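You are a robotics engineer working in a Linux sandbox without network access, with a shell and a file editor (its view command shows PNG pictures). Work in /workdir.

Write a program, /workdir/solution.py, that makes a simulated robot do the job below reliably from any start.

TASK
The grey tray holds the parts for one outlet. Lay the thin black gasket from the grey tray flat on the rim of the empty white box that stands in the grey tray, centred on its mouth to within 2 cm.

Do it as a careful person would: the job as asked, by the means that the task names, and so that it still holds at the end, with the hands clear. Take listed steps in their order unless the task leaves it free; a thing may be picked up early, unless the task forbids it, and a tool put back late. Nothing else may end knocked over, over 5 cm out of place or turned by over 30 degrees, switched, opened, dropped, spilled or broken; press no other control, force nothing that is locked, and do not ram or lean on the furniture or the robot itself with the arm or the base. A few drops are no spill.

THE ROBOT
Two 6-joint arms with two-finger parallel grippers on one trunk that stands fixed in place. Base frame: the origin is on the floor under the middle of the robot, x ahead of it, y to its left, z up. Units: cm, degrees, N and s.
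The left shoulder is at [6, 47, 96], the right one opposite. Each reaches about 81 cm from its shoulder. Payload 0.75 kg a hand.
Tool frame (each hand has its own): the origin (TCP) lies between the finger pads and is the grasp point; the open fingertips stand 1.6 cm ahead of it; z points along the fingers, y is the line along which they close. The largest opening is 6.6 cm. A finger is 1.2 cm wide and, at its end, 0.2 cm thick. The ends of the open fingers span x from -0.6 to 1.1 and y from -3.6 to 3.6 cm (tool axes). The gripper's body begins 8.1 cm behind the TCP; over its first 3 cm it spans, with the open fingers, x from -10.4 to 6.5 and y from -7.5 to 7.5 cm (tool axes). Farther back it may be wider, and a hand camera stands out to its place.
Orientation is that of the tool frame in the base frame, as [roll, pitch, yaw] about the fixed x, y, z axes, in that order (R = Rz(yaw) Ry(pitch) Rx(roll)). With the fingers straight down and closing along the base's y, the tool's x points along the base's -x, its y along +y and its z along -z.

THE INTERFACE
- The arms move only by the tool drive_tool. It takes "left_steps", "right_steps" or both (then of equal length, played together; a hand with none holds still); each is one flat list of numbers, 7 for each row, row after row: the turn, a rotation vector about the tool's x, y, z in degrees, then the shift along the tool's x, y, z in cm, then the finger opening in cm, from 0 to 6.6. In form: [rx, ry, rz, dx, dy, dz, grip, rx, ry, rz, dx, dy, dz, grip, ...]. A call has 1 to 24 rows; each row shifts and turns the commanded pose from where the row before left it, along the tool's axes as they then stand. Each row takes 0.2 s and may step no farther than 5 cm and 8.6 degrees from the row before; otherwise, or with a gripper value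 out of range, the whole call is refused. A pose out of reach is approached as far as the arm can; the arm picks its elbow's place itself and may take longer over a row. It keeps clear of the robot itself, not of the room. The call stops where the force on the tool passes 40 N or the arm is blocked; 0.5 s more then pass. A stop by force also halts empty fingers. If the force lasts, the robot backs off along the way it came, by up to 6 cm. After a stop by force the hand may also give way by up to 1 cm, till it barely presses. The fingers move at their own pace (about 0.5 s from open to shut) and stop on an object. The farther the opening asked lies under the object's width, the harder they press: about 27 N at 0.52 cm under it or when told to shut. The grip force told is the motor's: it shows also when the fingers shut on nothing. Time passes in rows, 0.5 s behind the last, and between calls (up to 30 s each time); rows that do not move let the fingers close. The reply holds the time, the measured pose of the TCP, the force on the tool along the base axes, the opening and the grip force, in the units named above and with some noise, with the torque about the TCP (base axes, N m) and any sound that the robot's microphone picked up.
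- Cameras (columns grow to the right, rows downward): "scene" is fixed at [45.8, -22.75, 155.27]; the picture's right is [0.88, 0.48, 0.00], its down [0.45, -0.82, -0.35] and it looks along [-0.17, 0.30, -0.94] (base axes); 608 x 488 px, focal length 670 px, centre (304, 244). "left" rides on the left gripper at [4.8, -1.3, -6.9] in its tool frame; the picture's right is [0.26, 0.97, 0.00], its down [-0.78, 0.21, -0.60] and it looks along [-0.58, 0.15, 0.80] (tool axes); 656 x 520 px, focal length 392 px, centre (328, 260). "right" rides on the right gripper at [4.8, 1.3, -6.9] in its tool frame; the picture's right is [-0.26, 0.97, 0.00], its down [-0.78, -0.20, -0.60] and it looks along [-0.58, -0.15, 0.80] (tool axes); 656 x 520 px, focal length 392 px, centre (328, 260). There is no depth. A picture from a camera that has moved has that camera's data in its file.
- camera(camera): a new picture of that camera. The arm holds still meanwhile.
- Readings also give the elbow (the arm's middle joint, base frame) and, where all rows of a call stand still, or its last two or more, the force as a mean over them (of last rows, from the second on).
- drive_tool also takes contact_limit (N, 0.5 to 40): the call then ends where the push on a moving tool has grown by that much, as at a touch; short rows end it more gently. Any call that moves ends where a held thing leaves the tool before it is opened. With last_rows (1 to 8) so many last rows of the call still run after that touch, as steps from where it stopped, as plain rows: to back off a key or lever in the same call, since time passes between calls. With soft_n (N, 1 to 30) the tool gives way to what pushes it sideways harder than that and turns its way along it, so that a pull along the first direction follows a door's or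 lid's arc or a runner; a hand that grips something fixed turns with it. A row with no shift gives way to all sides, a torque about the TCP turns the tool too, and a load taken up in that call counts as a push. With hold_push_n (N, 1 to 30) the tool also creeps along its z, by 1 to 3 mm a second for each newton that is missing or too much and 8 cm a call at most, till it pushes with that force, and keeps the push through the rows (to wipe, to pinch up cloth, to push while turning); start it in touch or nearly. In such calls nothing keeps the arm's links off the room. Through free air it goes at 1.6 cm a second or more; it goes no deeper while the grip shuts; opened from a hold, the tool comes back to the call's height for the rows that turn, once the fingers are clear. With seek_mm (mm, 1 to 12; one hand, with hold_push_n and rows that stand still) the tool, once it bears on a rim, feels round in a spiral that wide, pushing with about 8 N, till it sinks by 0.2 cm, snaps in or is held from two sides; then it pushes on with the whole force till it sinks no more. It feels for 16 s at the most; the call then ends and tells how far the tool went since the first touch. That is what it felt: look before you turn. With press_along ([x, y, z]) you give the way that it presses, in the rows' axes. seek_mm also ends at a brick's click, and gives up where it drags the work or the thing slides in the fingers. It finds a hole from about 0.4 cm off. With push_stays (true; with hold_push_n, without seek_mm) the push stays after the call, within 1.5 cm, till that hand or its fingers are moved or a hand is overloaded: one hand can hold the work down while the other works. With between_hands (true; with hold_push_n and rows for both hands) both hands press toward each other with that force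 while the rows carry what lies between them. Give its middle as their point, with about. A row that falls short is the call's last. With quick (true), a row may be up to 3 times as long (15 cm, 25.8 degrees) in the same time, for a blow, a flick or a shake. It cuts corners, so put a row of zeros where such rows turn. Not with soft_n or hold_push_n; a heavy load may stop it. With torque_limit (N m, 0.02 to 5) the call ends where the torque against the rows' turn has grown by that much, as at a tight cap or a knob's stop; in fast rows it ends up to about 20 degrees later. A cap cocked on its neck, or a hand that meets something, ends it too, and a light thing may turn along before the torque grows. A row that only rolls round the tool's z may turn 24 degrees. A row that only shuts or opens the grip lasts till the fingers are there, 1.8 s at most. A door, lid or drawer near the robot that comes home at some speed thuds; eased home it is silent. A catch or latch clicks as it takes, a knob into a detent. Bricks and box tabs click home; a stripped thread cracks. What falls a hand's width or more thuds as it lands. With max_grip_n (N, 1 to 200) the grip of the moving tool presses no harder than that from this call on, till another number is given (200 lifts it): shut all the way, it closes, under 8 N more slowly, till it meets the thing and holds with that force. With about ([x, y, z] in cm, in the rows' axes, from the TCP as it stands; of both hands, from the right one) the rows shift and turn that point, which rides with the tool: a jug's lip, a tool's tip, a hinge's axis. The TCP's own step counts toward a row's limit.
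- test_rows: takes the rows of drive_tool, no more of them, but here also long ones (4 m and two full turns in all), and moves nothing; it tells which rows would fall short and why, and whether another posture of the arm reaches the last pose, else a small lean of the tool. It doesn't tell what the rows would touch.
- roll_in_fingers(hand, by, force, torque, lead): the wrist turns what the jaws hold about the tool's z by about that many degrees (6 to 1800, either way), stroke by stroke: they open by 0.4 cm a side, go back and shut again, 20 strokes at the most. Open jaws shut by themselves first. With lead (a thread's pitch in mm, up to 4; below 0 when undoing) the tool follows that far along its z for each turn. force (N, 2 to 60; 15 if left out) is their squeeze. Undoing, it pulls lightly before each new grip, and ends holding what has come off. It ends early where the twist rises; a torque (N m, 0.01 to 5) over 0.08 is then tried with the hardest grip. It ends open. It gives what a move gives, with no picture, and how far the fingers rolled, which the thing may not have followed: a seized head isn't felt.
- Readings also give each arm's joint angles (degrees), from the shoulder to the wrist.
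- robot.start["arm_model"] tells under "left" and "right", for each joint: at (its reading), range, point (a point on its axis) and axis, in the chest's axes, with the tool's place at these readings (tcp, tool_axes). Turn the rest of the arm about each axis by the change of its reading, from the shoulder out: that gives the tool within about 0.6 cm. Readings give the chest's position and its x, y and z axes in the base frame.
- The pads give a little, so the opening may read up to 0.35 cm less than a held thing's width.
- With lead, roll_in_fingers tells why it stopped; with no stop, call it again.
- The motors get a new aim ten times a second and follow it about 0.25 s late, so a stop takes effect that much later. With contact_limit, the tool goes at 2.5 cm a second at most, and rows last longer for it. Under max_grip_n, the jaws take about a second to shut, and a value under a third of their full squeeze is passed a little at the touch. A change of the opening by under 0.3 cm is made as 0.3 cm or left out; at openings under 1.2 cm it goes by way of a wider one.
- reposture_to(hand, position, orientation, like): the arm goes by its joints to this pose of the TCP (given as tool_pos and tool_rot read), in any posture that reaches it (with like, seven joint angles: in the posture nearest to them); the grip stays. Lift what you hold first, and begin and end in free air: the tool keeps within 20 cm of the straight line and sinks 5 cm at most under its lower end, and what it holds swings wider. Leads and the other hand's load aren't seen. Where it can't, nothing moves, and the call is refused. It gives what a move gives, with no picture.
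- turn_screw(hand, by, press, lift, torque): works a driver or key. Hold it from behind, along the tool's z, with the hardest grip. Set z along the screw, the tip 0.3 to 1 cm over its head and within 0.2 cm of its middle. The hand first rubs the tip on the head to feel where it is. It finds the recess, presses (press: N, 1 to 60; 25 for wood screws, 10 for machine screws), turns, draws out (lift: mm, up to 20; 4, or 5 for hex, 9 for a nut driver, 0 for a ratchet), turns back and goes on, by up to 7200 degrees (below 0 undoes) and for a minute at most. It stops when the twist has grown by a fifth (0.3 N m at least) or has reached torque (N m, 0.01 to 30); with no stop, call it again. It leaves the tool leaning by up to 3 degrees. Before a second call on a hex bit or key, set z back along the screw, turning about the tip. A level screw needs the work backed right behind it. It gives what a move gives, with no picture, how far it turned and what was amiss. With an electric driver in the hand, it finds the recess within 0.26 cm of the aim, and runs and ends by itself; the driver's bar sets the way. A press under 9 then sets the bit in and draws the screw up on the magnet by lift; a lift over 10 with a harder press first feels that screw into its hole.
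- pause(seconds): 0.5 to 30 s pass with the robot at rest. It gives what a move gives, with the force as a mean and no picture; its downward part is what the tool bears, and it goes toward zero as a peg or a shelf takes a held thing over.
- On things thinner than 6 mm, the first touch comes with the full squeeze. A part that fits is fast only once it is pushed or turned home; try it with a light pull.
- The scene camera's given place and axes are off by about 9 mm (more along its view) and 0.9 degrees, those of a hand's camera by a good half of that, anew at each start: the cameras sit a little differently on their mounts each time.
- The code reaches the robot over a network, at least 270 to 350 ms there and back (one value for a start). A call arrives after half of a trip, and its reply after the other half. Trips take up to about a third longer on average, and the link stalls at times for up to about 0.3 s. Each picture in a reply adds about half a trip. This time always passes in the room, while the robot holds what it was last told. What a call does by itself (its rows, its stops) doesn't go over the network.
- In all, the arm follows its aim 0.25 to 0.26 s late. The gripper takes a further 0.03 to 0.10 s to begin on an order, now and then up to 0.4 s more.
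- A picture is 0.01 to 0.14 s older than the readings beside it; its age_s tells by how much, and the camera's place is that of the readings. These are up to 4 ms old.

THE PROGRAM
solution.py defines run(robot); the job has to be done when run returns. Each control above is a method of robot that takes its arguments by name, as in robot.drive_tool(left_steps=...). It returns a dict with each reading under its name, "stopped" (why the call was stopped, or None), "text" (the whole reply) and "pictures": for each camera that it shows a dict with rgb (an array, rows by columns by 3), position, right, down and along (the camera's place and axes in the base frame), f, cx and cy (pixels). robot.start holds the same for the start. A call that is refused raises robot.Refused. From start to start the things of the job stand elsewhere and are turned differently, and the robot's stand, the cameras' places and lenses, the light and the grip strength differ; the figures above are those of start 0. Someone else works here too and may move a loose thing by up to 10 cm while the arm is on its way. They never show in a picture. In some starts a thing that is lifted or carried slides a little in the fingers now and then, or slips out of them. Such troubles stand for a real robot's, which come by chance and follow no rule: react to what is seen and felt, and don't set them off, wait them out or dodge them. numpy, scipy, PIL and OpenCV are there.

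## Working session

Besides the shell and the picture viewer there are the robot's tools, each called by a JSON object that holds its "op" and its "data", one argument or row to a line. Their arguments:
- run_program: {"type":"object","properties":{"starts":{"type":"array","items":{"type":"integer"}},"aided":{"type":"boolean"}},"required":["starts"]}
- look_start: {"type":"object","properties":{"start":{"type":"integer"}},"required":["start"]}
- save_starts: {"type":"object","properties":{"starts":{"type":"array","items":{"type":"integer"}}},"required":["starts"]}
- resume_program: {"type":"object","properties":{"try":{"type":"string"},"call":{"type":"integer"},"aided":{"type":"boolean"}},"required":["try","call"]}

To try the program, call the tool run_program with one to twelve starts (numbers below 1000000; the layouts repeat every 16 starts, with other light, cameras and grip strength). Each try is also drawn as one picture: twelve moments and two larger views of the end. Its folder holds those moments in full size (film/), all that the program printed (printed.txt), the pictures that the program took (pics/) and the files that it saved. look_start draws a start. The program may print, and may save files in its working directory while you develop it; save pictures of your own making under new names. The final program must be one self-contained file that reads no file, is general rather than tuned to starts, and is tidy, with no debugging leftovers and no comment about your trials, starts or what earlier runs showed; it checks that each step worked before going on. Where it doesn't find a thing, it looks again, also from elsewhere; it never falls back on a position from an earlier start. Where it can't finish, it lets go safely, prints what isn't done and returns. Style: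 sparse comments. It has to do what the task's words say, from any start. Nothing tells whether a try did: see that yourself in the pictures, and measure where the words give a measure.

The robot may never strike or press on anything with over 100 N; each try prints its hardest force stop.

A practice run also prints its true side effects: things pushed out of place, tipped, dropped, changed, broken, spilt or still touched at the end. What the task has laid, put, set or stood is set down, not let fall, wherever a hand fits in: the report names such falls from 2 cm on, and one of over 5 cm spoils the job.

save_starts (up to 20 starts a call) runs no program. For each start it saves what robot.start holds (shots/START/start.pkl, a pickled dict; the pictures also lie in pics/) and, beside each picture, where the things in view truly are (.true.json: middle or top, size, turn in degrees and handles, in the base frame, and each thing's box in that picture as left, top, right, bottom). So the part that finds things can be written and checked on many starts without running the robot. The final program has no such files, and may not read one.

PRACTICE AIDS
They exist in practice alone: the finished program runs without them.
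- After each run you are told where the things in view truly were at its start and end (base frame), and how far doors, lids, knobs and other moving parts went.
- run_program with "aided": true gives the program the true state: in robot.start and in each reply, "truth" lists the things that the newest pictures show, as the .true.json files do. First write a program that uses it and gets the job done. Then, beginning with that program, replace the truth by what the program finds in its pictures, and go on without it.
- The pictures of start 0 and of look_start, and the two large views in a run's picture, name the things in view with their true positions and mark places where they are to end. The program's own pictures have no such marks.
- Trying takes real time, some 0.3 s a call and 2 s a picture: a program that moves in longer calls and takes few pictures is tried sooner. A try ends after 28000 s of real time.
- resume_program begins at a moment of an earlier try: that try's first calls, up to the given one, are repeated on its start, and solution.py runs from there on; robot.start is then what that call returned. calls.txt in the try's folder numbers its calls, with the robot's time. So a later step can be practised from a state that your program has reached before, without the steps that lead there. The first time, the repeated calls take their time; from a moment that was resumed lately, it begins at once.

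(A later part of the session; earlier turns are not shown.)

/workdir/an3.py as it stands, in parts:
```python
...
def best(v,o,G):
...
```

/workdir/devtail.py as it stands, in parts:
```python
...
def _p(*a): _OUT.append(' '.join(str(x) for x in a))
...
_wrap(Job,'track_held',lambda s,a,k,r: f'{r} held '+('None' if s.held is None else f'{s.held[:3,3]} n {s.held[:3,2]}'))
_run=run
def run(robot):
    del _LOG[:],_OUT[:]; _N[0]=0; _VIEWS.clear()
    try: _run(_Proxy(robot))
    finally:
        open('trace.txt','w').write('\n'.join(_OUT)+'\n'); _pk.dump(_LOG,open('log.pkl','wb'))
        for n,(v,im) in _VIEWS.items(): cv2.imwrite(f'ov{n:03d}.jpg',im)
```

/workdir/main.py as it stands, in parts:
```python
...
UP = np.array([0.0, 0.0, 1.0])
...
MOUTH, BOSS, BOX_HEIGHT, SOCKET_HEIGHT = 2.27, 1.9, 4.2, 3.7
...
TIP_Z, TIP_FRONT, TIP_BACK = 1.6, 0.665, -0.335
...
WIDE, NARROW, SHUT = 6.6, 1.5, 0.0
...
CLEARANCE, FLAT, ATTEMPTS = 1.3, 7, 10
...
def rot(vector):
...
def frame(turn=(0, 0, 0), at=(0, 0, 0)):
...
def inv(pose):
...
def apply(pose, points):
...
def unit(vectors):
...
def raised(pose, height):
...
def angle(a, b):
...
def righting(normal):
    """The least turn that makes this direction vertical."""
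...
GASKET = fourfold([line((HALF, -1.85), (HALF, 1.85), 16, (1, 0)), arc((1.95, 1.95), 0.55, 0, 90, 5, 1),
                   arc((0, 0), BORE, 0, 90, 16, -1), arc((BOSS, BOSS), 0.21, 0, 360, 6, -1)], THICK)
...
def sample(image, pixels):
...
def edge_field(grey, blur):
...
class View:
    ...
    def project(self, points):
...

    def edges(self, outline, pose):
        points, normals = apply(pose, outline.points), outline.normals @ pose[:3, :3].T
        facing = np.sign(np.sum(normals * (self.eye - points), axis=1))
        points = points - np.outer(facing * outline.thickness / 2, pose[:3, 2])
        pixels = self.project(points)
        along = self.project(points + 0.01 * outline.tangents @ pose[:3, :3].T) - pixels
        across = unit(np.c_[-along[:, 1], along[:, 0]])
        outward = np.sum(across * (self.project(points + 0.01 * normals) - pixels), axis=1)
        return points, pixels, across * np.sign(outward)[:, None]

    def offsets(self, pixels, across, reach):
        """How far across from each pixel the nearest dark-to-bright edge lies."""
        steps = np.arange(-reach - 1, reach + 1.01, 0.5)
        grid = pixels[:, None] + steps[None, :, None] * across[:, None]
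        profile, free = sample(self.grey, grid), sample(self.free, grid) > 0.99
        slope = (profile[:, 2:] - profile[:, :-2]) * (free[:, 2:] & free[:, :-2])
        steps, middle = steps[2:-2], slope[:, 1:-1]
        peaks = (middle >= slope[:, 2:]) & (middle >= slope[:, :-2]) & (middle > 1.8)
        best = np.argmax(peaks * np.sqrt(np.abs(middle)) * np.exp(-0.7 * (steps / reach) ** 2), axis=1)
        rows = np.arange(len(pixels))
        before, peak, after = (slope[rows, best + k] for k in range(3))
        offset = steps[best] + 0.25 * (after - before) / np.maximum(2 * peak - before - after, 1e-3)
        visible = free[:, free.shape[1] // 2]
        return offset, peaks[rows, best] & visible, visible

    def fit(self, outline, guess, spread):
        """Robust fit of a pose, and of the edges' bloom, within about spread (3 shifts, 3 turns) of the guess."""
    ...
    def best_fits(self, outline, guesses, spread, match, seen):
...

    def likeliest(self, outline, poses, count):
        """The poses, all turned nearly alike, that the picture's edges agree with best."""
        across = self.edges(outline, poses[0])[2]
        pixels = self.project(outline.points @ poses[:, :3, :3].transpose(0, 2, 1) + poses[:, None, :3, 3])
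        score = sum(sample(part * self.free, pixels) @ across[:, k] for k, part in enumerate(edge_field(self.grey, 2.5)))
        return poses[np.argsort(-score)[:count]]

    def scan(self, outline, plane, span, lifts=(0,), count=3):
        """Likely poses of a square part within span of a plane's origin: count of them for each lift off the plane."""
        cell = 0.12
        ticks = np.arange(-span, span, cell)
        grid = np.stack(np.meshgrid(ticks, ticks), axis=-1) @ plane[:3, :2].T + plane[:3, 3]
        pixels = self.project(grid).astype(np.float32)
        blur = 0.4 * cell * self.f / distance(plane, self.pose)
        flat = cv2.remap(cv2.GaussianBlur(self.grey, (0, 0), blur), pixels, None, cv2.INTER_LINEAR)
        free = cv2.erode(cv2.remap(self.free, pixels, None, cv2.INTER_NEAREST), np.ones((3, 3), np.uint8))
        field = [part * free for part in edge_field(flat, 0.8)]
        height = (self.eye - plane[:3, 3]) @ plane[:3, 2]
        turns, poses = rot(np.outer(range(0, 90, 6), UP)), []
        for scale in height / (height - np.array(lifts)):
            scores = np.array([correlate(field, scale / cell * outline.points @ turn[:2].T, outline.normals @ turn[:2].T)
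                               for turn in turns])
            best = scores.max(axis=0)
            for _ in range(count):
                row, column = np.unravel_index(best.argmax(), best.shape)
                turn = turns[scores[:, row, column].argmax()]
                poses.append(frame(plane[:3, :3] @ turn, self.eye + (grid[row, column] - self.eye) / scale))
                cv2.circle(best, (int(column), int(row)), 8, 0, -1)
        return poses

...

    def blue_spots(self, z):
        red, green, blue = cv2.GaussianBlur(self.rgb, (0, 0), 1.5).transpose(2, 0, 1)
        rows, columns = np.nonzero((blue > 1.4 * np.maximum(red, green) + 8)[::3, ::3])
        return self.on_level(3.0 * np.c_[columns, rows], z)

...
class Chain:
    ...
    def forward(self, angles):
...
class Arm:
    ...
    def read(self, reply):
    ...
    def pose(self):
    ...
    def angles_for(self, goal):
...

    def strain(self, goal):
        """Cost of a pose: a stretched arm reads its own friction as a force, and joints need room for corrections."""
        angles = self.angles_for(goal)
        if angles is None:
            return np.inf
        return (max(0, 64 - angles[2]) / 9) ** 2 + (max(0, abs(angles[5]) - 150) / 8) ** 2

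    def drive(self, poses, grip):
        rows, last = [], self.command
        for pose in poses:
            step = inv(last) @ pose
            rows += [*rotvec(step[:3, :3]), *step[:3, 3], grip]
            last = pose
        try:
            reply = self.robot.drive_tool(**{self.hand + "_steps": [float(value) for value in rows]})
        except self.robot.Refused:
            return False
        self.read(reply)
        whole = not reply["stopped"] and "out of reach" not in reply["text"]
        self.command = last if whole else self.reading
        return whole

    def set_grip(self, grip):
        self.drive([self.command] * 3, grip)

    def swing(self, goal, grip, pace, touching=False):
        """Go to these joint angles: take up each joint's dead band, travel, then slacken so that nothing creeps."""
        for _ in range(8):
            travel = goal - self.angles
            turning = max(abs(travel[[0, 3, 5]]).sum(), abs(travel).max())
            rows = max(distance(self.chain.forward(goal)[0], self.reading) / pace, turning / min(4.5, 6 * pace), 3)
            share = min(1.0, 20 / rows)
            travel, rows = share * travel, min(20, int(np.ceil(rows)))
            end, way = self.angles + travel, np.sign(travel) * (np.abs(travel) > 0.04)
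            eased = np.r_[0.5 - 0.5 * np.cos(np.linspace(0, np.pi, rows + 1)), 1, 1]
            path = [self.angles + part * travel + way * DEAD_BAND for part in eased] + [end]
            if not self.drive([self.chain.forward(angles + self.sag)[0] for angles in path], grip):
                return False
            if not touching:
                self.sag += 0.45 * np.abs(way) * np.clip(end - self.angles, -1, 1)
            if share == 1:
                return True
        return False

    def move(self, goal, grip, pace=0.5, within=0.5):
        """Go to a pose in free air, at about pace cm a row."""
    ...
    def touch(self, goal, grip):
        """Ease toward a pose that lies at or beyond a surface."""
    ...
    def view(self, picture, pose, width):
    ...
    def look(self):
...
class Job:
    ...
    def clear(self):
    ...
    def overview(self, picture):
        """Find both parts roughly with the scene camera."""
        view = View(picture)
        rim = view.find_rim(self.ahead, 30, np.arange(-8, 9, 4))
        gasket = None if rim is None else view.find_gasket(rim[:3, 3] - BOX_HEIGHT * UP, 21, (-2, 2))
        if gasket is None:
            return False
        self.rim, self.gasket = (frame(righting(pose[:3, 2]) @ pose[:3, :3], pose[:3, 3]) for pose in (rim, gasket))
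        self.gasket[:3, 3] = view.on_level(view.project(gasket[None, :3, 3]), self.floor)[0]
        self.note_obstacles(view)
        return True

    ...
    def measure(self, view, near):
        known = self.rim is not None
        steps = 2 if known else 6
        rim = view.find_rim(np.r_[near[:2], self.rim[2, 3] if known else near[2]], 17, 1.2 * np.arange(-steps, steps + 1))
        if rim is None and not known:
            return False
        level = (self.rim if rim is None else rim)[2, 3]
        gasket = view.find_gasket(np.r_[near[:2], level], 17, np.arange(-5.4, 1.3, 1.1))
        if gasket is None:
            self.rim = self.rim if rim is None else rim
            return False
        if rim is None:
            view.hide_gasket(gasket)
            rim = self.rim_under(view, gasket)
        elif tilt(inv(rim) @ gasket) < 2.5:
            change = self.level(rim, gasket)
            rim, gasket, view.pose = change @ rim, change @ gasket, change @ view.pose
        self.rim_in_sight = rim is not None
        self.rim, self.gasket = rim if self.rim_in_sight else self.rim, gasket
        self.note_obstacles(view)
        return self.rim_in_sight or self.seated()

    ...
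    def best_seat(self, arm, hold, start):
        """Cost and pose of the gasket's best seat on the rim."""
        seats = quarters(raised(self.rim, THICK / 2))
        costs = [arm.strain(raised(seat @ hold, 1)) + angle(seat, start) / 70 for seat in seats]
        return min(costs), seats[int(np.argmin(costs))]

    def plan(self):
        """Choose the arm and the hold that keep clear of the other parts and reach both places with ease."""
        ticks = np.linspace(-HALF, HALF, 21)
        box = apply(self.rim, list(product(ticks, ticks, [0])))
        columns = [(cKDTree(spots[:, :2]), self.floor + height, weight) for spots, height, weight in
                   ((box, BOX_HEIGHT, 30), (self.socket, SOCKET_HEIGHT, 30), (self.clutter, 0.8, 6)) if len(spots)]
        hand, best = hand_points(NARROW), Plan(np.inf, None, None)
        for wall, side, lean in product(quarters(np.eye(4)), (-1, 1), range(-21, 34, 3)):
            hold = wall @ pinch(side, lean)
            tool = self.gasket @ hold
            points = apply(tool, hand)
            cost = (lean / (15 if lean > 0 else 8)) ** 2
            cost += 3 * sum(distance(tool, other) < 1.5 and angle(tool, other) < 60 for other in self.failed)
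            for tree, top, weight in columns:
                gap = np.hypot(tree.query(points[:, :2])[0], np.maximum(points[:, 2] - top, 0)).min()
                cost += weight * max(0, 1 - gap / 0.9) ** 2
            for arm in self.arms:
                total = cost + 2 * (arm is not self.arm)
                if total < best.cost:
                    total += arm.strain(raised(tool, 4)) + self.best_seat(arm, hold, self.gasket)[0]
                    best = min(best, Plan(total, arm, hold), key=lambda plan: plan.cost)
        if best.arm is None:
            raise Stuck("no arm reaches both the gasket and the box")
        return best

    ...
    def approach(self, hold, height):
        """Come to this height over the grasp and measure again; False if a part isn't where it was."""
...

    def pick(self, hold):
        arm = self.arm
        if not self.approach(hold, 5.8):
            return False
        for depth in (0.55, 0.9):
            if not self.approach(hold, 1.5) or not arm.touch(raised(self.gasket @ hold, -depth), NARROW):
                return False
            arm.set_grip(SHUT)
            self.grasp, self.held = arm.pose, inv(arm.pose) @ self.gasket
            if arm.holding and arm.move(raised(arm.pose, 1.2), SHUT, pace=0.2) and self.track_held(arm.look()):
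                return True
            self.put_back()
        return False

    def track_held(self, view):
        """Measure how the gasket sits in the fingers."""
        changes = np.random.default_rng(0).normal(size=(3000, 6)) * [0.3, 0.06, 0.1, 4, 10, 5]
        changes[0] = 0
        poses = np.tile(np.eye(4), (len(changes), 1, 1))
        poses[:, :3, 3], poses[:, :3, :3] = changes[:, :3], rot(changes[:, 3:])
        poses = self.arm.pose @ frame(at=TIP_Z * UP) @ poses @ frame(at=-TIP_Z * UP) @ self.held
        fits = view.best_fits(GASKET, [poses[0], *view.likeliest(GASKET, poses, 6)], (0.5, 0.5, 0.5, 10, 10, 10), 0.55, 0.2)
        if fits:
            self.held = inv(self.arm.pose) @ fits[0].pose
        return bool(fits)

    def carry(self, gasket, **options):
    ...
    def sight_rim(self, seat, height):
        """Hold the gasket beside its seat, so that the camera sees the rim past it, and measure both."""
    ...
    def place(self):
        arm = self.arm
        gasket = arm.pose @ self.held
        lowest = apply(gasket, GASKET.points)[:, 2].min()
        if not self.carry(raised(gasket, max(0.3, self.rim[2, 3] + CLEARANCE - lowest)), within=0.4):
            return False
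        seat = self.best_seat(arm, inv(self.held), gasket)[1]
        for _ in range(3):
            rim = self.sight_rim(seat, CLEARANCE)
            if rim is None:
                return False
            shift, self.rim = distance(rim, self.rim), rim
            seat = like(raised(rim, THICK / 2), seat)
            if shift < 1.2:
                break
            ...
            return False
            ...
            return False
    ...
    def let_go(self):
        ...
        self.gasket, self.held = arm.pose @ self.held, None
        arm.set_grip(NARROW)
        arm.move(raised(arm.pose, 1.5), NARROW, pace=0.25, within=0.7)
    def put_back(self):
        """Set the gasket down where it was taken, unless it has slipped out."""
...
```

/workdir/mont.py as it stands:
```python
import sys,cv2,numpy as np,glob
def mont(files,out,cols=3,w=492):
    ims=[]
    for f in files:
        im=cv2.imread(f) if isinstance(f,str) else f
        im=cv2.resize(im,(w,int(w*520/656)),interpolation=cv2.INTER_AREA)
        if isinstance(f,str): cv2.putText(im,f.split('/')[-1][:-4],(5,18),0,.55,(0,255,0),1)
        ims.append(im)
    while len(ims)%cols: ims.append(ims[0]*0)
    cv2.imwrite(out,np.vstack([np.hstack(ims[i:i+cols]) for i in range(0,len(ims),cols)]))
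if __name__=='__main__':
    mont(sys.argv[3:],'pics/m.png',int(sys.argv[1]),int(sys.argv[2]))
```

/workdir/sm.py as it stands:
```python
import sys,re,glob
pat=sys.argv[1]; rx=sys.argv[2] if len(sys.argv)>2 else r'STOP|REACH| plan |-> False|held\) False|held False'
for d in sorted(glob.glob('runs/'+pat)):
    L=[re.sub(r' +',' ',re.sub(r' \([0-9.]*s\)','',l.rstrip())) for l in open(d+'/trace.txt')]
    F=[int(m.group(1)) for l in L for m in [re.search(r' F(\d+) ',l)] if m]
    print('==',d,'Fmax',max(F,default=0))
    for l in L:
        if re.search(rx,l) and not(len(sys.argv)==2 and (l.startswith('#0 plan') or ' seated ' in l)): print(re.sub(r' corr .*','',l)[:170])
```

View /workdir/pics/m.png

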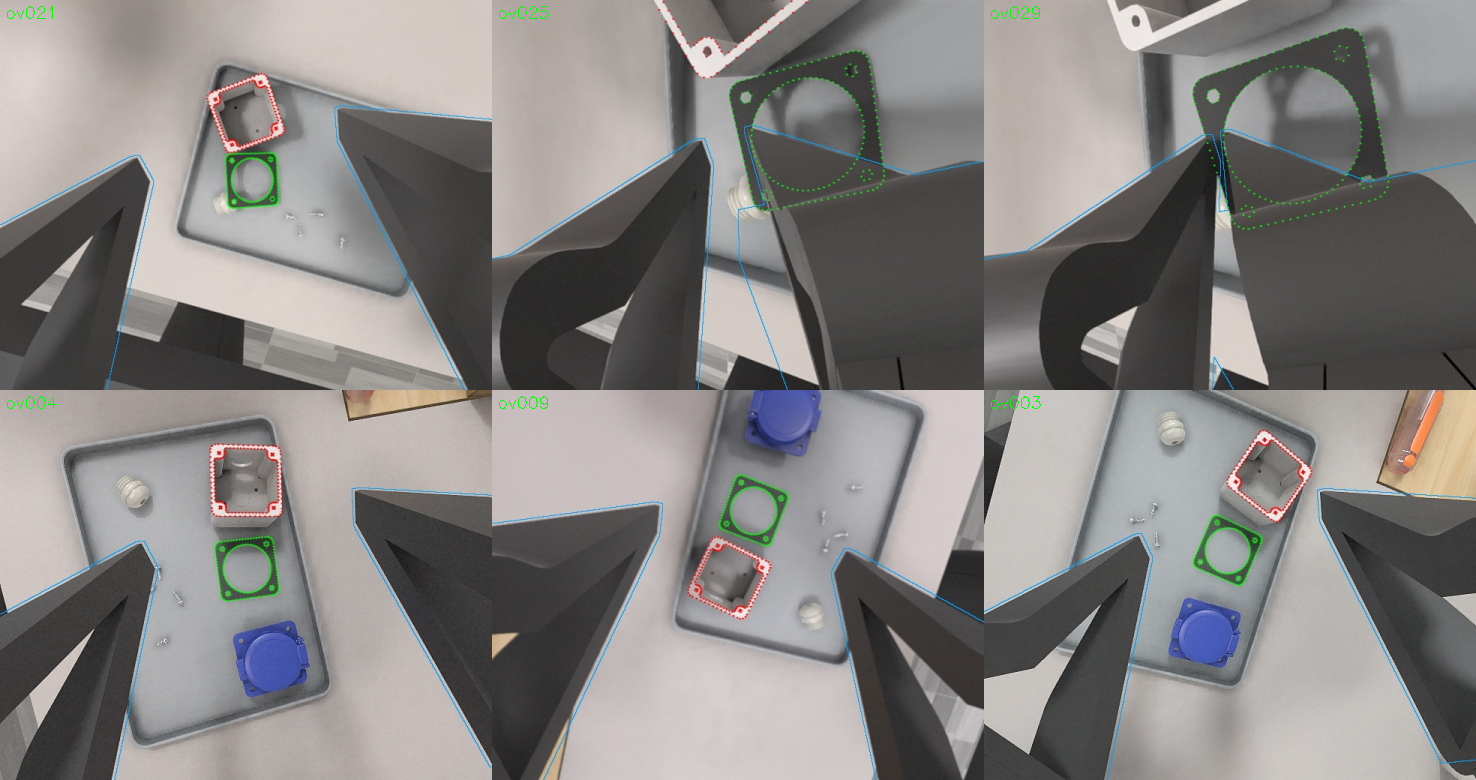

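```bash
cd /workdir && cat > ed.py <<'E'
s=open('main.py').read()
def rep(a,b):
    global s
    assert s.count(a)==1,(s.count(a),a)
    s=s.replace(a,b)
def span(a,b,t):
    global s
    i=s.index(a); j=s.index(b,i); s=s[:i]+t+s[j:]
def save(): open('main.py','w').write(s)
E
python3 - <<'E'
from ed import *
span("    def edges(self","    def offsets(",'''    def edges(self, outline, pose):
        """Points, pixels and crosswise directions of an outline in one pose or in many."""
        turn = np.swapaxes(pose[..., :3, :3], -1, -2)
        points, normals = outline.points @ turn + pose[..., None, :3, 3], outline.normals @ turn
        facing = np.sign(np.sum(normals * (self.eye - points), axis=-1, keepdims=True))
        points = points - facing * outline.thickness / 2 * pose[..., None, :3, 2]
        pixels = self.project(points)
        across = unit((self.project(points + 0.01 * outline.tangents @ turn) - pixels)[..., ::-1] * [-1, 1])
        outward = np.sum(across * (self.project(points + 0.01 * normals) - pixels), axis=-1, keepdims=True)
        return points, pixels, across * np.sign(outward)

''')
span("    def likeliest(","    def scan(",'''    def likeliest(self, outline, poses, count):
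        """The poses that the picture's edges agree with best."""
        _, pixels, across = self.edges(outline, poses)
        field = np.stack([sample(part * self.free, pixels) for part in edge_field(self.grey, 2.5)], axis=-1)
        return poses[np.argsort(-np.sum(field * across, axis=(1, 2)))[:count]]

''')
rep("    def blue_spots(",'''    def find_leaning_gasket(self, near):
        guesses = []
        for slope, heading in product((25, 45, 60, 75), range(0, 360, 24)):
            turn = rot(heading * UP) @ rot([slope, 0, 0])
            if unit(self.eye - near) @ turn[:, 2] > 0.35:
                for offset in np.arange(-4, 4, 0.07 * (self.eye - near) @ turn[:, 2]):
                    guesses += self.scan(GASKET, frame(turn, near + offset * turn[:, 2]), 7.5, count=1)
        spread = (1, 1, 2, 12, 12, 12)
        guesses = [self.fit(GASKET, guess, spread).pose for guess in self.likeliest(GASKET, np.array(guesses), 60)]
        fits = self.best_fits(GASKET, guesses, spread, 0.72, 0.7)
        return fits[0].pose if fits else None

    def blue_spots(''')
rep('''        if gasket is None:
            self.rim = self.rim if rim is None else rim
''','''        if gasket is None and self.gasket is not None:
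            gasket = view.find_leaning_gasket(np.r_[self.gasket[:2, 3], level - BOX_HEIGHT / 2])
        if gasket is None:
            self.rim = self.rim if rim is None else rim
''')
span("    def strain(","    def drive(",'''    def strain(self, goal, start=None):
        """Cost of a pose: a stretched arm reads its own friction as a force, and joints need room for corrections."""
        angles = self.angles_for(goal)
        if angles is None:
            return np.inf
        roll = 0 if start is None else angles[5] - start[5]
        return (max(0, 64 - angles[2]) / 9) ** 2 + (max(0, abs(angles[5]) - 150) / 8) ** 2 + (roll / 70) ** 2

    def dip(self, start, goal, points):
        """How far the lowest of these points on the tool sinks, between two poses, under its height at either."""
        ends = [self.angles_for(pose) for pose in (start, goal)]
        if any(angles is None for angles in ends):
            return 0
        heights = [apply(self.chain.forward(angles)[0], points)[:, 2].min() for angles in np.linspace(*ends, 11)]
        return min(heights[0], heights[-1]) - min(heights)

''')
span("    def set_grip(","    def swing(",'''    def rest(self, grip, press=0):
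        """Set the fingers, with the command eased to where the hand is or, by press, below that."""
        self.drive([raised(self.chain.forward(self.angles + self.sag)[0], -press)] * 3, grip)

''')
rep('''        costs = [arm.strain(raised(seat @ hold, 1)) + angle(seat, start) / 70 for seat in seats]''','''        costs = [arm.strain(raised(seat @ hold, 1), start) for seat in seats]''')
rep('''                    total += arm.strain(raised(tool, 4)) + self.best_seat(arm, hold, self.gasket)[0]
''','''                    total += arm.strain(raised(tool, 4))
                if total < best.cost:
                    total += self.best_seat(arm, hold, arm.angles_for(raised(tool, 4)))[0]
''')
span("    def pick(","    def track_held(",'''    def pick(self, hold):
        arm = self.arm
        if not self.approach(hold, 5.8):
            return False
        for depth, press in ((0.5, 0.1), (0.9, 0.5)):
            if not self.approach(hold, 1.5) or not arm.touch(raised(self.gasket @ hold, -depth), NARROW):
                return False
            arm.rest(NARROW, press)
            arm.rest(SHUT, press)
            self.grasp, self.held = arm.pose, inv(arm.pose) @ self.gasket
            off_box = 0.3 * unit((self.gasket[:3, 3] - self.rim[:3, 3]) * [1, 1, 0])
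            if arm.holding and arm.move(frame(at=off_box + 1.2 * UP) @ arm.pose, SHUT, pace=0.2):
                if self.track_held(arm.look()):
                    return True
            self.put_back()
        return False

''')
span('''        gasket = arm.pose @ self.held
        lowest''','''            if rim is None:
                return False
            shift''','''        points = np.vstack([apply(self.held, GASKET.points), TIP_Z * UP])
        over = raised(arm.pose, max(0.3, self.rim[2, 3] + CLEARANCE - apply(arm.pose, points)[:, 2].min()))
        seat = self.best_seat(arm, inv(self.held), arm.angles)[1]
        dip = arm.dip(over, raised(seat @ inv(self.held), CLEARANCE), points)
        if not arm.move(raised(over, dip), SHUT, within=0.4):
            return False
        for _ in range(3):
            rim = self.sight_rim(seat, CLEARANCE + dip)
''')
rep("arm.set_grip(NARROW)","arm.rest(NARROW)")
save()
d=open('devtail.py').read()
d=d.replace("_run=run\n",'''_MODE=None
_place=Job.place; _ST={}
def _dplace(s):
    if _MODE=='drop' and _ST.get('n',0)<_DROPS:
        _ST['n']=_ST.get('n',0)+1; g=np.random.default_rng(int(abs(s.rim[:3,3].sum())*1000)); a=s.arm
        G=a.pose@s.held; v=(G[:3,3]-s.rim[:3,3])*[1,1,0]; d=rot(g.uniform(-25,25)*UP)@unit(v)*g.uniform(1.6,4.8)
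        up=raised(G,s.rim[2,3]+1.3-apply(G,GASKET.points)[:,2].min()); s.carry(up)
        s.carry(frame(righting(G[:3,2])@G[:3,:3],s.rim[:3,3]+d+1.3*UP)); a.rest(NARROW); _p('  DROPPED at',d); return False
    return _place(s)
Job.place=_dplace
_run=run
''').replace("_VIEWS.clear()","_VIEWS.clear(); _ST.clear()")
open('devtail.py','w').write(d)
E
python3 t_scene.py 0 9 10 11; (cat main.py devtail.py; echo "_MODE='drop'; _DROPS=1") > solution.py
```

```text
Traceback (most recent call last):
  File "/workdir/t_scene.py", line 12, in <module>
    t2=time.time();p=j.plan(); t3=time.time(); G=j.gasket@p.hold; S=j.best_seat(p.arm,p.hold,j.gasket)[1]
                                                                    ~~~~~~~~~~~^^^^^^^^^^^^^^^^^^^^^^^
  File "/workdir/main.py", line 710, in best_seat
    costs = [arm.strain(raised(seat @ hold, 1), start) for seat in seats]
             ~~~~~~~~~~^^^^^^^^^^^^^^^^^^^^^^^^^^^^^^^
  File "/workdir/main.py", line 447, in strain
    roll = 0 if start is None else angles[5] - start[5]
                                               ~~~~~^^^
IndexError: index 5 is out of bounds for axis 0 with size 4
```

{"op": "run_program", "data": {
  "starts": [18,21,23,24,28,30],
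  "aided": true
}}

```text
start 18: the program ran to its end; ended at 1301 s after 195 calls; force stops 0; side effects: gasket doesn't lie flat; picture: runs/007_start18/film.png
truly, at the start (base frame, cm): gasket middle [42.7, -5.6, 78.4], turned -96.0 degrees; socket box rim top [43.7, 0.8, 82.5], turned 166.0 degrees; socket lid middle [42.4, -12.8, 81.8], turned to -0.0 degrees (shut 0.0, open 115.0); lidded socket middle [42.6, -12.8, 80.1], turned -90.0 degrees; cable gland middle [35.1, 2.2, 79.2], turned 125.0 degrees; screw middle [34.3, -9.9, 78.5], turned 88.0 degrees; socket box middle [43.7, 0.8, 80.4], turned 166.0 degrees; screw middle [36.5, -6.6, 78.5], turned -2.0 degrees; grey parts tray middle [39.0, -5.6, 78.7], turned -90.0 degrees; screw middle [34.5, -5.5, 78.5], turned -87.0 degrees; screw middle [35.5, -4.3, 78.5], turned 158.0 degrees; cross-head screwdriver middle [57.0, 18.4, 79.2], turned -96.0 degrees; gasket carton front flap middle [67.8, 12.3, 85.8], turned to 8.0 degrees (shut -90.0, open 8.0); screw middle [74.6, -20.9, 82.6], turned -90.0 degrees; screw middle [74.6, -17.1, 82.6], turned -90.0 degrees; socket lid middle [60.1, 31.2, 80.5], turned to -0.0 degrees (shut 0.0, open 115.0)
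truly, at the end (base frame, cm): gasket middle [44.7, -2.1, 80.8], turned -98.0 degrees; socket box rim top [43.8, 0.9, 82.5], turned 166.0 degrees; socket lid middle [42.5, -12.7, 81.8], turned to -0.0 degrees (shut 0.0, open 115.0); lidded socket middle [42.7, -12.7, 80.1], turned -90.0 degrees; socket lid middle [76.4, -19.0, 83.5], turned to -0.0 degrees (shut 0.0, open 115.0); gasket middle [76.5, -19.0, 82.3], turned -90.0 degrees; lidded socket middle [76.6, -19.0, 81.8], turned -90.0 degrees; socket with four started screws middle [76.5, -19.0, 80.1], turned -90.0 degrees; socket box middle [43.8, 0.9, 80.4], turned 166.0 degrees; grey parts tray middle [39.1, -5.5, 78.7], turned -90.0 degrees; screw middle [36.5, -6.5, 78.5], turned 0.0 degrees; screw middle [58.0, 32.1, 82.4], turned 91.0 degrees; screw middle [34.4, -9.8, 78.5], turned 88.0 degrees; screwed socket with no gland middle [76.5, -28.5, 80.1], turned -90.0 degrees; gasket carton right flap middle [71.5, 5.1, 85.5], turned to 0.0 degrees (shut -90.0, open 0.0); screw middle [61.8, 32.4, 82.4], turned -96.0 degrees
truly, parts that move: socket lid turns from 0 (shut) to 115 (open) degrees: -0 at the start, -0 to -0 on the way, -0 at the end; gasket carton front flap turns from -90 (shut) to 8 (open) degrees: 8 at the start, 8 to 8 on the way, 8 at the end; socket lid turns from 0 (shut) to 115 (open) degrees: -0 at the start, -0 to -0 on the way, -0 at the end; gland carton front flap turns from -90 (shut) to 11 (open) degrees: 11 at the start, 11 to 11 on the way, 11 at the end; screw carton right flap turns from -90 (shut) to 13 (open) degrees: 13 at the start, 13 to 13 on the way, 13 at the end; socket lid turns from 0 (shut) to 115 (open) degrees: -0 at the start, -0 to -0 on the way, -0 at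 the end; socket lid turns from 0 (shut) to 115 (open) degrees: -0 at the start, -0 to -0 on the way, -0 at the end; gasket carton right flap turns from -90 (shut) to 0 (open) degrees: 0 at the start, 0 to 0 on the way, 0 at the end
Not done: the gasket isn't laid on the box, as the box and the gasket can't both be found.

start 21: the program ran to its end; ended at 1100 s after 193 calls; force stops 0; side effects: none; picture: runs/007_start21/film.png
truly, at the start (base frame, cm): gasket middle [42.7, -10.6, 78.4], turned -96.0 degrees; socket box rim top [43.6, -4.4, 82.5], turned 159.0 degrees; cable gland middle [35.1, -2.8, 79.2], turned 125.0 degrees; socket lid middle [42.4, -17.8, 81.8], turned to -0.0 degrees (shut 0.0, open 115.0); socket box middle [43.6, -4.4, 80.4], turned 159.0 degrees; lidded socket middle [42.6, -17.8, 80.1], turned -90.0 degrees; screw middle [35.5, -9.3, 78.5], turned 158.0 degrees; grey parts tray middle [39.0, -10.6, 78.7], turned -90.0 degrees; screw middle [36.5, -11.6, 78.5], turned -2.0 degrees; cross-head screwdriver middle [57.0, 13.4, 79.2], turned -96.0 degrees; screw middle [58.1, 27.1, 82.4], turned 91.0 degrees; gasket carton front flap middle [67.8, 7.3, 85.8], turned to 8.0 degrees (shut -90.0, open 8.0); socket lid middle [60.1, 26.2, 80.5], turned to -0.0 degrees (shut 0.0, open 115.0); gasket middle [60.0, 27.4, 80.5], turned -99.0 degrees; lidded socket middle [59.9, 27.9, 80.5], turned -105.0 degrees; socket with one screw standing middle [60.0, 29.5, 80.5], turned -100.0 degrees
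truly, at the end (base frame, cm): gasket middle [41.9, -7.1, 82.6], turned -128.0 degrees; socket box rim top [42.0, -7.1, 82.5], turned 141.0 degrees; socket box middle [42.0, -7.1, 80.4], turned 141.0 degrees; cable gland middle [34.0, -6.2, 79.2], turned 122.0 degrees; grey parts tray middle [37.6, -14.3, 78.7], turned -94.0 degrees; socket lid middle [41.7, -23.0, 81.8], turned to -0.0 degrees (shut 0.0, open 115.0); lidded socket middle [41.9, -23.0, 80.1], turned -78.0 degrees; cross-head screwdriver middle [57.0, 13.4, 79.2], turned -96.0 degrees; screw middle [58.1, 27.1, 82.4], turned 91.0 degrees; socket with one screw standing middle [60.0, 29.5, 80.5], turned -100.0 degrees; screw middle [61.9, 27.4, 82.4], turned -96.0 degrees; lidded socket middle [59.9, 27.9, 80.5], turned -105.0 degrees; gasket middle [60.0, 27.4, 80.5], turned -99.0 degrees; socket lid middle [60.1, 26.2, 80.5], turned to -0.0 degrees (shut 0.0, open 115.0); gasket carton front flap middle [67.8, 7.3, 85.8], turned to 8.0 degrees (shut -90.0, open 8.0); gasket carton right flap middle [71.5, 0.1, 85.5], turned to 0.0 degrees (shut -90.0, open 0.0)
truly, parts that move: socket lid turns from 0 (shut) to 115 (open) degrees: -0 at the start, -0 to -0 on the way, -0 at the end; gasket carton front flap turns from -90 (shut) to 8 (open) degrees: 8 at the start, 8 to 8 on the way, 8 at the end; socket lid turns from 0 (shut) to 115 (open) degrees: -0 at the start, -0 to -0 on the way, -0 at the end; screw carton front flap turns from -90 (shut) to 5 (open) degrees: 5 at the start, 5 to 5 on the way, 5 at the end; gland carton front flap turns from -90 (shut) to 11 (open) degrees: 11 at the start, 11 to 11 on the way, 11 at the end; socket lid turns from 0 (shut) to 115 (open) degrees: -0 at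 the start, -0 to -0 on the way, -0 at the end; gasket carton right flap turns from -90 (shut) to 0 (open) degrees: 0 at the start, 0 to 0 on the way, 0 at the end; socket lid turns from 0 (shut) to 115 (open) degrees: -0 at the start, -0 to -0 on the way, -0 at the end
Done: the gasket lies flat on the rim of the box.

start 23: the program ran to its end; ended at 121 s after 43 calls; force stops 0; side effects: none; picture: runs/007_start23/film.png
truly, at the start (base frame, cm): gasket middle [42.7, -0.6, 78.4], turned -96.0 degrees; socket box rim top [43.1, 6.9, 82.5], turned -151.0 degrees; socket lid middle [42.4, -7.8, 81.8], turned to -0.0 degrees (shut 0.0, open 115.0); lidded socket middle [42.6, -7.8, 80.1], turned -90.0 degrees; screw middle [34.3, -4.9, 78.5], turned 88.0 degrees; screw middle [36.5, -1.6, 78.5], turned -2.0 degrees; cable gland middle [35.1, 7.2, 79.2], turned 125.0 degrees; screw middle [34.5, -0.5, 78.5], turned -87.0 degrees; screw middle [35.5, 0.7, 78.5], turned 158.0 degrees; grey parts tray middle [39.0, -0.6, 78.7], turned -90.0 degrees; socket box middle [43.1, 6.9, 80.4], turned -151.0 degrees; cross-head screwdriver middle [57.0, 23.4, 79.2], turned -96.0 degrees; gasket carton front flap middle [67.8, 17.3, 85.8], turned to 8.0 degrees (shut -90.0, open 8.0); socket lid middle [60.1, 36.2, 80.5], turned to -0.0 degrees (shut 0.0, open 115.0); gasket middle [59.9, 37.4, 80.5], turned -99.0 degrees; lidded socket middle [59.9, 37.9, 80.5], turned -105.0 degrees
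truly, at the end (base frame, cm): gasket middle [43.2, 6.8, 82.6], turned 119.0 degrees; socket box rim top [43.3, 6.8, 82.5], turned -150.0 degrees; socket box middle [43.3, 6.8, 80.4], turned -150.0 degrees; cable gland middle [35.3, 7.0, 79.2], turned 125.0 degrees; grey parts tray middle [39.2, -0.8, 78.7], turned -90.0 degrees; screw middle [35.6, 0.5, 78.5], turned 143.0 degrees; socket lid middle [42.5, -8.0, 81.8], turned to -0.0 degrees (shut 0.0, open 115.0); screw middle [36.6, -1.8, 78.5], turned 3.0 degrees; screw middle [34.7, -0.7, 78.5], turned -85.0 degrees; lidded socket middle [42.7, -8.0, 80.1], turned -90.0 degrees; screw middle [34.4, -5.1, 78.5], turned 85.0 degrees; cross-head screwdriver middle [57.0, 23.4, 79.2], turned -96.0 degrees; parts scale tare button middle [53.9, -52.0, 79.9], slid to -0.0 (shut 0.0, open 0.2); parts scale middle [62.5, -46.5, 78.9], turned -90.0 degrees; socket lid middle [76.4, -32.5, 83.5], turned to -0.0 degrees (shut 0.0, open 115.0); cable gland middle [73.8, -32.5, 79.7], turned -90.0 degrees
truly, parts that move: socket lid turns from 0 (shut) to 115 (open) degrees: -0 at the start, -0 to -0 on the way, -0 at the end; gasket carton front flap turns from -90 (shut) to 8 (open) degrees: 8 at the start, 8 to 8 on the way, 8 at the end; socket lid turns from 0 (shut) to 115 (open) degrees: -0 at the start, -0 to -0 on the way, -0 at the end; socket lid turns from 0 (shut) to 115 (open) degrees: -0 at the start, -0 to -0 on the way, -0 at the end; socket lid turns from 0 (shut) to 115 (open) degrees: -0 at the start, -0 to -0 on the way, -0 at the end; gasket carton right flap turns from -90 (shut) to 0 (open) degrees: 0 at the start, 0 to 0 on the way, 0 at the end; socket lid turns from 0 (shut) to 115 (open) degrees: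 -0 at the start, -0 to -0 on the way, -0 at the end; socket lid turns from 0 (shut) to 115 (open) degrees: -0 at the start, -0 to -0 on the way, -0 at the end
Done: the gasket lies flat on the rim of the box.

start 24: the program ran to its end; ended at 1327 s after 197 calls; force stops 0; side effects: none; picture: runs/007_start24/film.png
truly, at the start (base frame, cm): gasket middle [42.7, -0.6, 78.4], turned -96.0 degrees; socket box rim top [43.6, 6.2, 82.5], turned 88.0 degrees; socket lid middle [42.4, -7.8, 81.8], turned to -0.0 degrees (shut 0.0, open 115.0); cable gland middle [35.1, 7.2, 79.2], turned 125.0 degrees; socket box middle [43.6, 6.2, 80.4], turned 88.0 degrees; lidded socket middle [42.6, -7.8, 80.1], turned -90.0 degrees; screw middle [34.3, -4.9, 78.5], turned 88.0 degrees; screw middle [36.5, -1.6, 78.5], turned -2.0 degrees; screw middle [34.5, -0.5, 78.5], turned -87.0 degrees; screw middle [35.5, 0.7, 78.5], turned 158.0 degrees; grey parts tray middle [39.0, -0.6, 78.7], turned -90.0 degrees; cross-head screwdriver middle [57.0, 23.4, 79.2], turned -96.0 degrees; gasket carton front flap middle [67.8, 17.3, 85.8], turned to 8.0 degrees (shut -90.0, open 8.0); socket lid middle [60.1, 36.2, 80.5], turned to -0.0 degrees (shut 0.0, open 115.0); gasket middle [60.0, 37.4, 80.5], turned -99.0 degrees; lidded socket middle [59.9, 37.9, 80.5], turned -105.0 degrees
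truly, at the end (base frame, cm): gasket middle [42.1, 3.6, 80.8], turned -98.0 degrees; socket box rim top [43.6, 6.2, 82.5], turned 88.0 degrees; socket lid middle [42.4, -7.8, 81.8], turned to -0.0 degrees (shut 0.0, open 115.0); lidded socket middle [42.6, -7.8, 80.1], turned -90.0 degrees; screw middle [74.6, -21.6, 82.3], turned -90.0 degrees; socket lid middle [76.4, -14.0, 83.5], turned to -0.0 degrees (shut 0.0, open 115.0); gasket middle [76.5, -14.0, 82.3], turned -90.0 degrees; socket lid middle [76.4, -23.5, 83.5], turned to -0.0 degrees (shut 0.0, open 115.0); lidded socket middle [76.6, -14.0, 81.8], turned -90.0 degrees; gasket middle [76.5, -23.5, 82.3], turned -90.0 degrees; lidded socket middle [76.6, -23.5, 81.8], turned -90.0 degrees; socket with four started screws middle [76.5, -14.0, 80.1], turned -90.0 degrees; screw middle [58.1, 37.1, 82.4], turned 91.0 degrees; screwed socket with no gland middle [76.5, -23.5, 80.1], turned -90.0 degrees; grey parts tray middle [39.0, -0.7, 78.7], turned -90.0 degrees; screw middle [61.9, 37.4, 82.4], turned -96.0 degrees
truly, parts that move: socket lid turns from 0 (shut) to 115 (open) degrees: -0 at the start, -0 to -0 on the way, -0 at the end; gasket carton front flap turns from -90 (shut) to 8 (open) degrees: 8 at the start, 8 to 8 on the way, 8 at the end; socket lid turns from 0 (shut) to 115 (open) degrees: -0 at the start, -0 to -0 on the way, -0 at the end; socket lid turns from 0 (shut) to 115 (open) degrees: -0 at the start, -0 to -0 on the way, -0 at the end; gasket carton right flap turns from -90 (shut) to 0 (open) degrees: 0 at the start, 0 to 0 on the way, 0 at the end; socket box carton front flap turns from -90 (shut) to 58 (open) degrees: 58.5 at the start, 58.5 to 58.5 on the way, 58.5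 at the end; gasket carton left flap turns from -90 (shut) to 0 (open) degrees: -15 at the start, -15 to -15 on the way, -15 at the end; gland carton right flap turns from -90 (shut) to 0 (open) degrees: -3 at the start, -3 to -3 on the way, -3 at the end
Not done: the gasket isn't laid on the box, as the box and the gasket can't both be found.

start 28: the program ran to its end; ended at 135 s after 46 calls; force stops 0; side effects: none; picture: runs/007_start28/film.png
truly, at the start (base frame, cm): gasket middle [42.7, 4.4, 78.4], turned -96.0 degrees; socket box rim top [41.1, 10.5, 82.5], turned -173.0 degrees; socket lid middle [42.4, -2.8, 81.8], turned to -0.0 degrees (shut 0.0, open 115.0); lidded socket middle [42.6, -2.8, 80.1], turned -90.0 degrees; screw middle [34.3, 0.1, 78.5], turned 88.0 degrees; screw middle [36.5, 3.4, 78.5], turned -2.0 degrees; screw middle [34.5, 4.5, 78.5], turned -87.0 degrees; grey parts tray middle [39.0, 4.4, 78.7], turned -90.0 degrees; screw middle [35.5, 5.7, 78.5], turned 158.0 degrees; socket box middle [41.1, 10.5, 80.4], turned -173.0 degrees; cable gland middle [35.1, 12.2, 79.2], turned 125.0 degrees; cross-head screwdriver middle [57.0, 28.4, 79.2], turned -96.0 degrees; socket lid middle [60.1, 41.2, 80.5], turned to -0.0 degrees (shut 0.0, open 115.0); gasket middle [60.0, 42.4, 80.5], turned -99.0 degrees; lidded socket middle [59.9, 42.9, 80.5], turned -105.0 degrees; socket with one screw standing middle [60.0, 44.5, 80.5], turned -100.0 degrees
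truly, at the end (base frame, cm): gasket middle [41.3, 10.1, 82.6], turned 96.0 degrees; socket box rim top [41.3, 10.1, 82.5], turned -173.0 degrees; socket box middle [41.3, 10.1, 80.4], turned -173.0 degrees; cable gland middle [35.4, 12.0, 79.2], turned 125.0 degrees; screw middle [35.7, 5.4, 78.5], turned 147.0 degrees; grey parts tray middle [39.2, 4.2, 78.7], turned -90.0 degrees; screw middle [36.7, 3.2, 78.5], turned 2.0 degrees; screw middle [34.7, 4.2, 78.5], turned -85.0 degrees; socket lid middle [42.6, -3.1, 81.8], turned to -0.0 degrees (shut 0.0, open 115.0); lidded socket middle [42.8, -3.1, 80.1], turned -90.0 degrees; screw middle [34.5, -0.2, 78.5], turned 86.0 degrees; parts scale tare button middle [53.9, -47.0, 79.9], slid to -0.0 (shut 0.0, open 0.2); gasket carton front flap middle [67.8, 22.3, 85.8], turned to 8.0 degrees (shut -90.0, open 8.0); parts scale middle [62.5, -41.5, 78.9], turned -90.0 degrees; gasket carton middle [72.5, 21.6, 80.7], turned -98.0 degrees; bin for finished sockets middle [63.0, -60.5, 84.2], turned -90.0 degrees
truly, parts that move: socket lid turns from 0 (shut) to 115 (open) degrees: -0 at the start, -0 to -0 on the way, -0 at the end; socket lid turns from 0 (shut) to 115 (open) degrees: -0 at the start, -0 to -0 on the way, -0 at the end; socket lid turns from 0 (shut) to 115 (open) degrees: -0 at the start, -0 to -0 on the way, -0 at the end; gasket carton front flap turns from -90 (shut) to 8 (open) degrees: 8 at the start, 8 to 8 on the way, 8 at the end; gland carton front flap turns from -90 (shut) to 11 (open) degrees: 11 at the start, 11 to 11 on the way, 11 at the end; gasket carton right flap turns from -90 (shut) to 0 (open) degrees: 0 at the start, 0 to 0 on the way, 0 at the end; socket box carton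 front flap turns from -90 (shut) to 58 (open) degrees: 58.5 at the start, 58.5 to 58.5 on the way, 58.5 at the end; socket lid turns from 0 (shut) to 115 (open) degrees: -0 at the start, -0 to -0 on the way, -0 at the end
Done: the gasket lies flat on the rim of the box.

start 30: the program ran to its end; ended at 126 s after 44 calls; force stops 0; side effects: none; picture: runs/007_start30/film.png
truly, at the start (base frame, cm): gasket middle [42.7, -0.6, 78.4], turned -96.0 degrees; socket box rim top [44.0, 7.6, 82.5], turned 99.0 degrees; socket box middle [44.0, 7.6, 80.4], turned 99.0 degrees; cable gland middle [35.1, 7.2, 79.2], turned 125.0 degrees; screw middle [34.3, -4.9, 78.5], turned 88.0 degrees; socket lid middle [42.4, -7.8, 81.8], turned to -0.0 degrees (shut 0.0, open 115.0); screw middle [34.5, -0.5, 78.5], turned -87.0 degrees; screw middle [36.5, -1.6, 78.5], turned -2.0 degrees; screw middle [35.5, 0.7, 78.5], turned 158.0 degrees; lidded socket middle [42.6, -7.8, 80.1], turned -90.0 degrees; grey parts tray middle [39.0, -0.6, 78.7], turned -90.0 degrees; cross-head screwdriver middle [57.0, 23.4, 79.2], turned -96.0 degrees; gasket carton front flap middle [67.8, 17.3, 85.8], turned to 8.0 degrees (shut -90.0, open 8.0); socket lid middle [60.1, 36.2, 80.5], turned to -0.0 degrees (shut 0.0, open 115.0); gasket middle [59.9, 37.4, 80.5], turned -99.0 degrees; lidded socket middle [59.9, 37.9, 80.5], turned -105.0 degrees
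truly, at the end (base frame, cm): gasket middle [44.1, 7.5, 82.6], turned -81.0 degrees; socket box rim top [44.1, 7.6, 82.5], turned 99.0 degrees; socket box middle [44.1, 7.6, 80.4], turned 99.0 degrees; cable gland middle [35.3, 7.1, 79.2], turned 125.0 degrees; grey parts tray middle [39.1, -0.7, 78.7], turned -90.0 degrees; socket lid middle [42.5, -7.9, 81.8], turned to -0.0 degrees (shut 0.0, open 115.0); screw middle [35.6, 0.5, 78.5], turned 142.0 degrees; screw middle [36.6, -1.7, 78.5], turned 3.0 degrees; screw middle [34.6, -0.7, 78.5], turned -85.0 degrees; lidded socket middle [42.7, -7.9, 80.1], turned -90.0 degrees; screw middle [34.4, -5.1, 78.5], turned 85.0 degrees; cross-head screwdriver middle [57.0, 23.4, 79.2], turned -96.0 degrees; gasket carton front flap middle [67.8, 17.3, 85.8], turned to 8.0 degrees (shut -90.0, open 8.0); parts scale tare button middle [53.9, -52.0, 79.9], slid to -0.0 (shut 0.0, open 0.2); parts scale middle [62.5, -46.5, 78.9], turned -90.0 degrees; gasket carton middle [72.5, 16.7, 80.7], turned -98.0 degrees
truly, parts that move: socket lid turns from 0 (shut) to 115 (open) degrees: -0 at the start, -0 to -0 on the way, -0 at the end; gasket carton front flap turns from -90 (shut) to 8 (open) degrees: 8 at the start, 8 to 8 on the way, 8 at the end; socket lid turns from 0 (shut) to 115 (open) degrees: -0 at the start, -0 to -0 on the way, -0 at the end; socket lid turns from 0 (shut) to 115 (open) degrees: -0 at the start, -0 to -0 on the way, -0 at the end; gasket carton right flap turns from -90 (shut) to 0 (open) degrees: 0 at the start, 0 to 0 on the way, 0 at the end; socket box carton front flap turns from -90 (shut) to 58 (open) degrees: 58.5 at the start, 58.5 to 58.5 on the way, 58.5 at the end; socket lid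 turns from 0 (shut) to 115 (open) degrees: -0 at the start, -0 to -0 on the way, -0 at the end; socket lid turns from 0 (shut) to 115 (open) degrees: -0 at the start, -0 to -0 on the way, -0 at the end
Done: the gasket lies flat on the rim of the box.
```

```bash
cd /workdir && sed -i 's/j.best_seat(p.arm,p.hold,j.gasket)/j.best_seat(p.arm,p.hold,p.arm.angles_for(G))/' t_scene.py; for s in 18 21 23 24 28 30; do grep DROPPED runs/007_start$s/trace.txt; done; grep truth runs/007_start21/trace.txt | sed "s/[(),']//g; s/socket box //; s/None//" | uniq | head -40; python3 sm.py '007_start21' 'plan|DROP|-> True' | grep -v 'track_held' | cut -c1-130 | sed -n 7,40p; ls runs/007_start18/*.jpg | head -9 | tr '\n' ' '; ls runs/007_start24/*.jpg | head -9| tr '\n' ' '; grep truth runs/007_start18/trace.txt | tail -1;  grep truth runs/007_start24/trace.txt | tail -1
```

```text
  DROPPED at [ 1.16 -3.89  0.  ]
  DROPPED at [-0.06 -2.5   0.  ]
  DROPPED at [ 0.29 -1.87  0.  ]
  DROPPED at [-0.91 -2.16  0.  ]
  DROPPED at [ 1.23 -3.39  0.  ]
  DROPPED at [-0.17 -4.46  0.  ]
  truth [gasket [42.7 -10.6 78.4] -96.0 0 rim [43.6 -4.4 82.5] 159.0 ]
  truth [gasket [42.6 -10.7 80.2] -100.0 5 rim [43.9 -4.3 82.5] 159.0 ]
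  truth [gasket [44.2 -7.5 80.8] -113.0 83 rim [43.9 -4.3 82.5] 159.0 ]
  truth [gasket [44.1 -8.9 80.8] -113.0 83 rim [43.8 -5.7 82.5] 159.0 ]
  truth [gasket [44.1 -9.3 80.8] -113.0 83 rim [43.8 -6.1 82.5] 159.0 ]
  truth [gasket [42.4 -11.3 80.8] -115.0 82 rim [42.4 -8.2 82.5] 155.0 ]
  truth [gasket [42.3 -11.6 80.8] -115.0 82 rim [42.2 -8.5 82.5] 155.0 ]
  truth [gasket [42.3 -11.3 80.8] -111.0 79 rim [42.1 -8.1 82.5] 152.0 ]
  truth [gasket [44.9 -13.0 79.2] -162.0 16 rim [41.9 -7.3 82.5] 141.0 ]
  truth [gasket [45.3 -13.0 80.6] -162.0 15 rim [42.0 -7.1 82.5] 141.0 ]
  truth [gasket [43.5 -7.7 83.7] -129.0 2 rim [42.0 -7.1 82.5] 141.0 ]
  truth [gasket [42.0 -7.1 83.2] -129.0 2 rim [42.0 -7.1 82.5] 141.0 ]
  truth [gasket [41.9 -7.1 82.6] -128.0 0 rim [42.0 -7.1 82.5] 141.0 ]
#8 approach -> True rim [43.51 -4.26 82.93]y67.7t0.9 gasket [ 42.52 -10.38 78.61]y83.1t1.6
#13 pick -> True rim [43.51 -4.26 82.93]y67.7t0.9 gasket [ 42.52 -10.38 78.61]y83.1t1.6
 DROPPED at [-0.06 -2.5 0. ]
#31 measure -> True rim [42.42 -4.68 81.98]y69.2t4.0 gasket [42.7 -7.83 80.13]y83.3t80.4
#31 plan right cost 27.2 lean 6 toolx [-0.88 0.47 0.03] at [-0.69 -1.85 -1.99]
#52 measure -> True rim [42.39 -6.42 81.95]y68.9t3.8 gasket [42.66 -9.59 80.15]y83.3t80.0
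#52 plan right cost 9.0 lean 3 toolx [ 0.9 -0.43 -0.04] at [-1.06 -1.66 -1.97]
#100 measure -> True rim [42.73 -8.95 82.93]y62.4t6.3 gasket [ 42.68 -12.21 81.2 ]y-3.9t81.4
#100 plan right cost 35.8 lean 6 toolx [-0.84 0.54 -0.02] at [-0.71 -1.81 -2.02]
#146 measure -> True rim [42.63 -9.1 83.02]y63.2t0.4 gasket [ 42.67 -12.2 81.16]y-4.0t81.4
#146 plan right cost 23.2 lean 27 toolx [-0.26 -0.52 -0.81] at [-2.69 -0.25 0.7 ]
#151 approach -> True rim [ 43.24 -10.12 83.07]y63.2t0.4 gasket [ 43.27 -13.22 81.21]y-2.7t80.4
#155 approach -> True rim [43.1 -9.97 82.86]y63.2t0.4 gasket [ 43.14 -13.07 81. ]y-3.8t79.0
#162 approach -> True rim [43.23 -9.7 82.88]y63.2t0.4 gasket [ 43.26 -12.8 81.02]y-4.0t76.2
#171 measure -> True rim [40.56 -7.96 82.18]y51.3t2.9 gasket [ 43.38 -13.82 78.85]y17.7t13.0
#171 plan right cost 0.5 lean 0 toolx [-0.3 0.95 -0.11] at [1.83 0.62 1.98]
#175 approach -> True rim [41.66 -7.52 82.67]y51.3t2.9 gasket [ 44.49 -13.38 79.34]y16.8t14.0
#177 approach -> True rim [41.81 -7.49 82.71]y51.3t2.9 gasket [ 44.63 -13.35 79.38]y16.8t14.2
#182 pick -> True rim [41.81 -7.49 82.71]y51.3t2.9 gasket [ 44.63 -13.35 79.38]y16.8t14.2
#190 place -> True rim [41.85 -7.08 82.81]y51.5t2.9 gasket [41.79 -7.07 83.08]y51.9t2.8
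#193 measure -> True rim [41.85 -7.08 82.81]y51.5t2.9 gasket [42.14 -7.07 83.25]y51.1t0.8
runs/007_start18/ov000.jpg runs/007_start18/ov004.jpg runs/007_start18/ov006.jpg runs/007_start18/ov008.jpg runs/007_start18/ov013.jpg runs/007_start18/ov021.jpg runs/007_start18/ov024.jpg runs/007_start18/ov029.jpg runs/007_start18/ov033.jpg runs/007_start24/ov000.jpg runs/007_start24/ov003.jpg runs/007_start24/ov005.jpg runs/007_start24/ov007.jpg runs/007_start24/ov012.jpg runs/007_start24/ov020.jpg runs/007_start24/ov022.jpg runs/007_start24/ov027.jpg runs/007_start24/ov031.jpg   truth [('gasket', [44.7, -2.1, 80.8], -98.0, 84), ('socket box rim', [43.8, 0.9, 82.5], 166.0, None)]
  truth [('gasket', [42.1, 3.6, 80.8], -98.0, 86), ('socket box rim', [43.6, 6.2, 82.5], 88.0, None)]
```

```bash
cd /workdir && python3 mont.py 3 492 runs/007_start18/ov0{21,24,29}.jpg runs/007_start24/ov0{20,22}.jpg runs/007_start21/ov031.jpg; for s in 23 28 30; do grep -A12 DROPPED runs/007_start$s/trace.txt | grep truth | head -1; done
```

```text
  truth [('gasket', [42.7, 0.5, 78.4], 89.0, 180), ('socket box rim', [43.2, 6.8, 82.5], -151.0, None)]
  truth [('gasket', [42.3, 4.3, 78.4], 86.0, 180), ('socket box rim', [41.2, 10.4, 82.5], -173.0, None)]
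  truth [('gasket', [43.1, 2.3, 78.4], -81.0, 0), ('socket box rim', [44.1, 7.5, 82.5], 99.0, None)]
```

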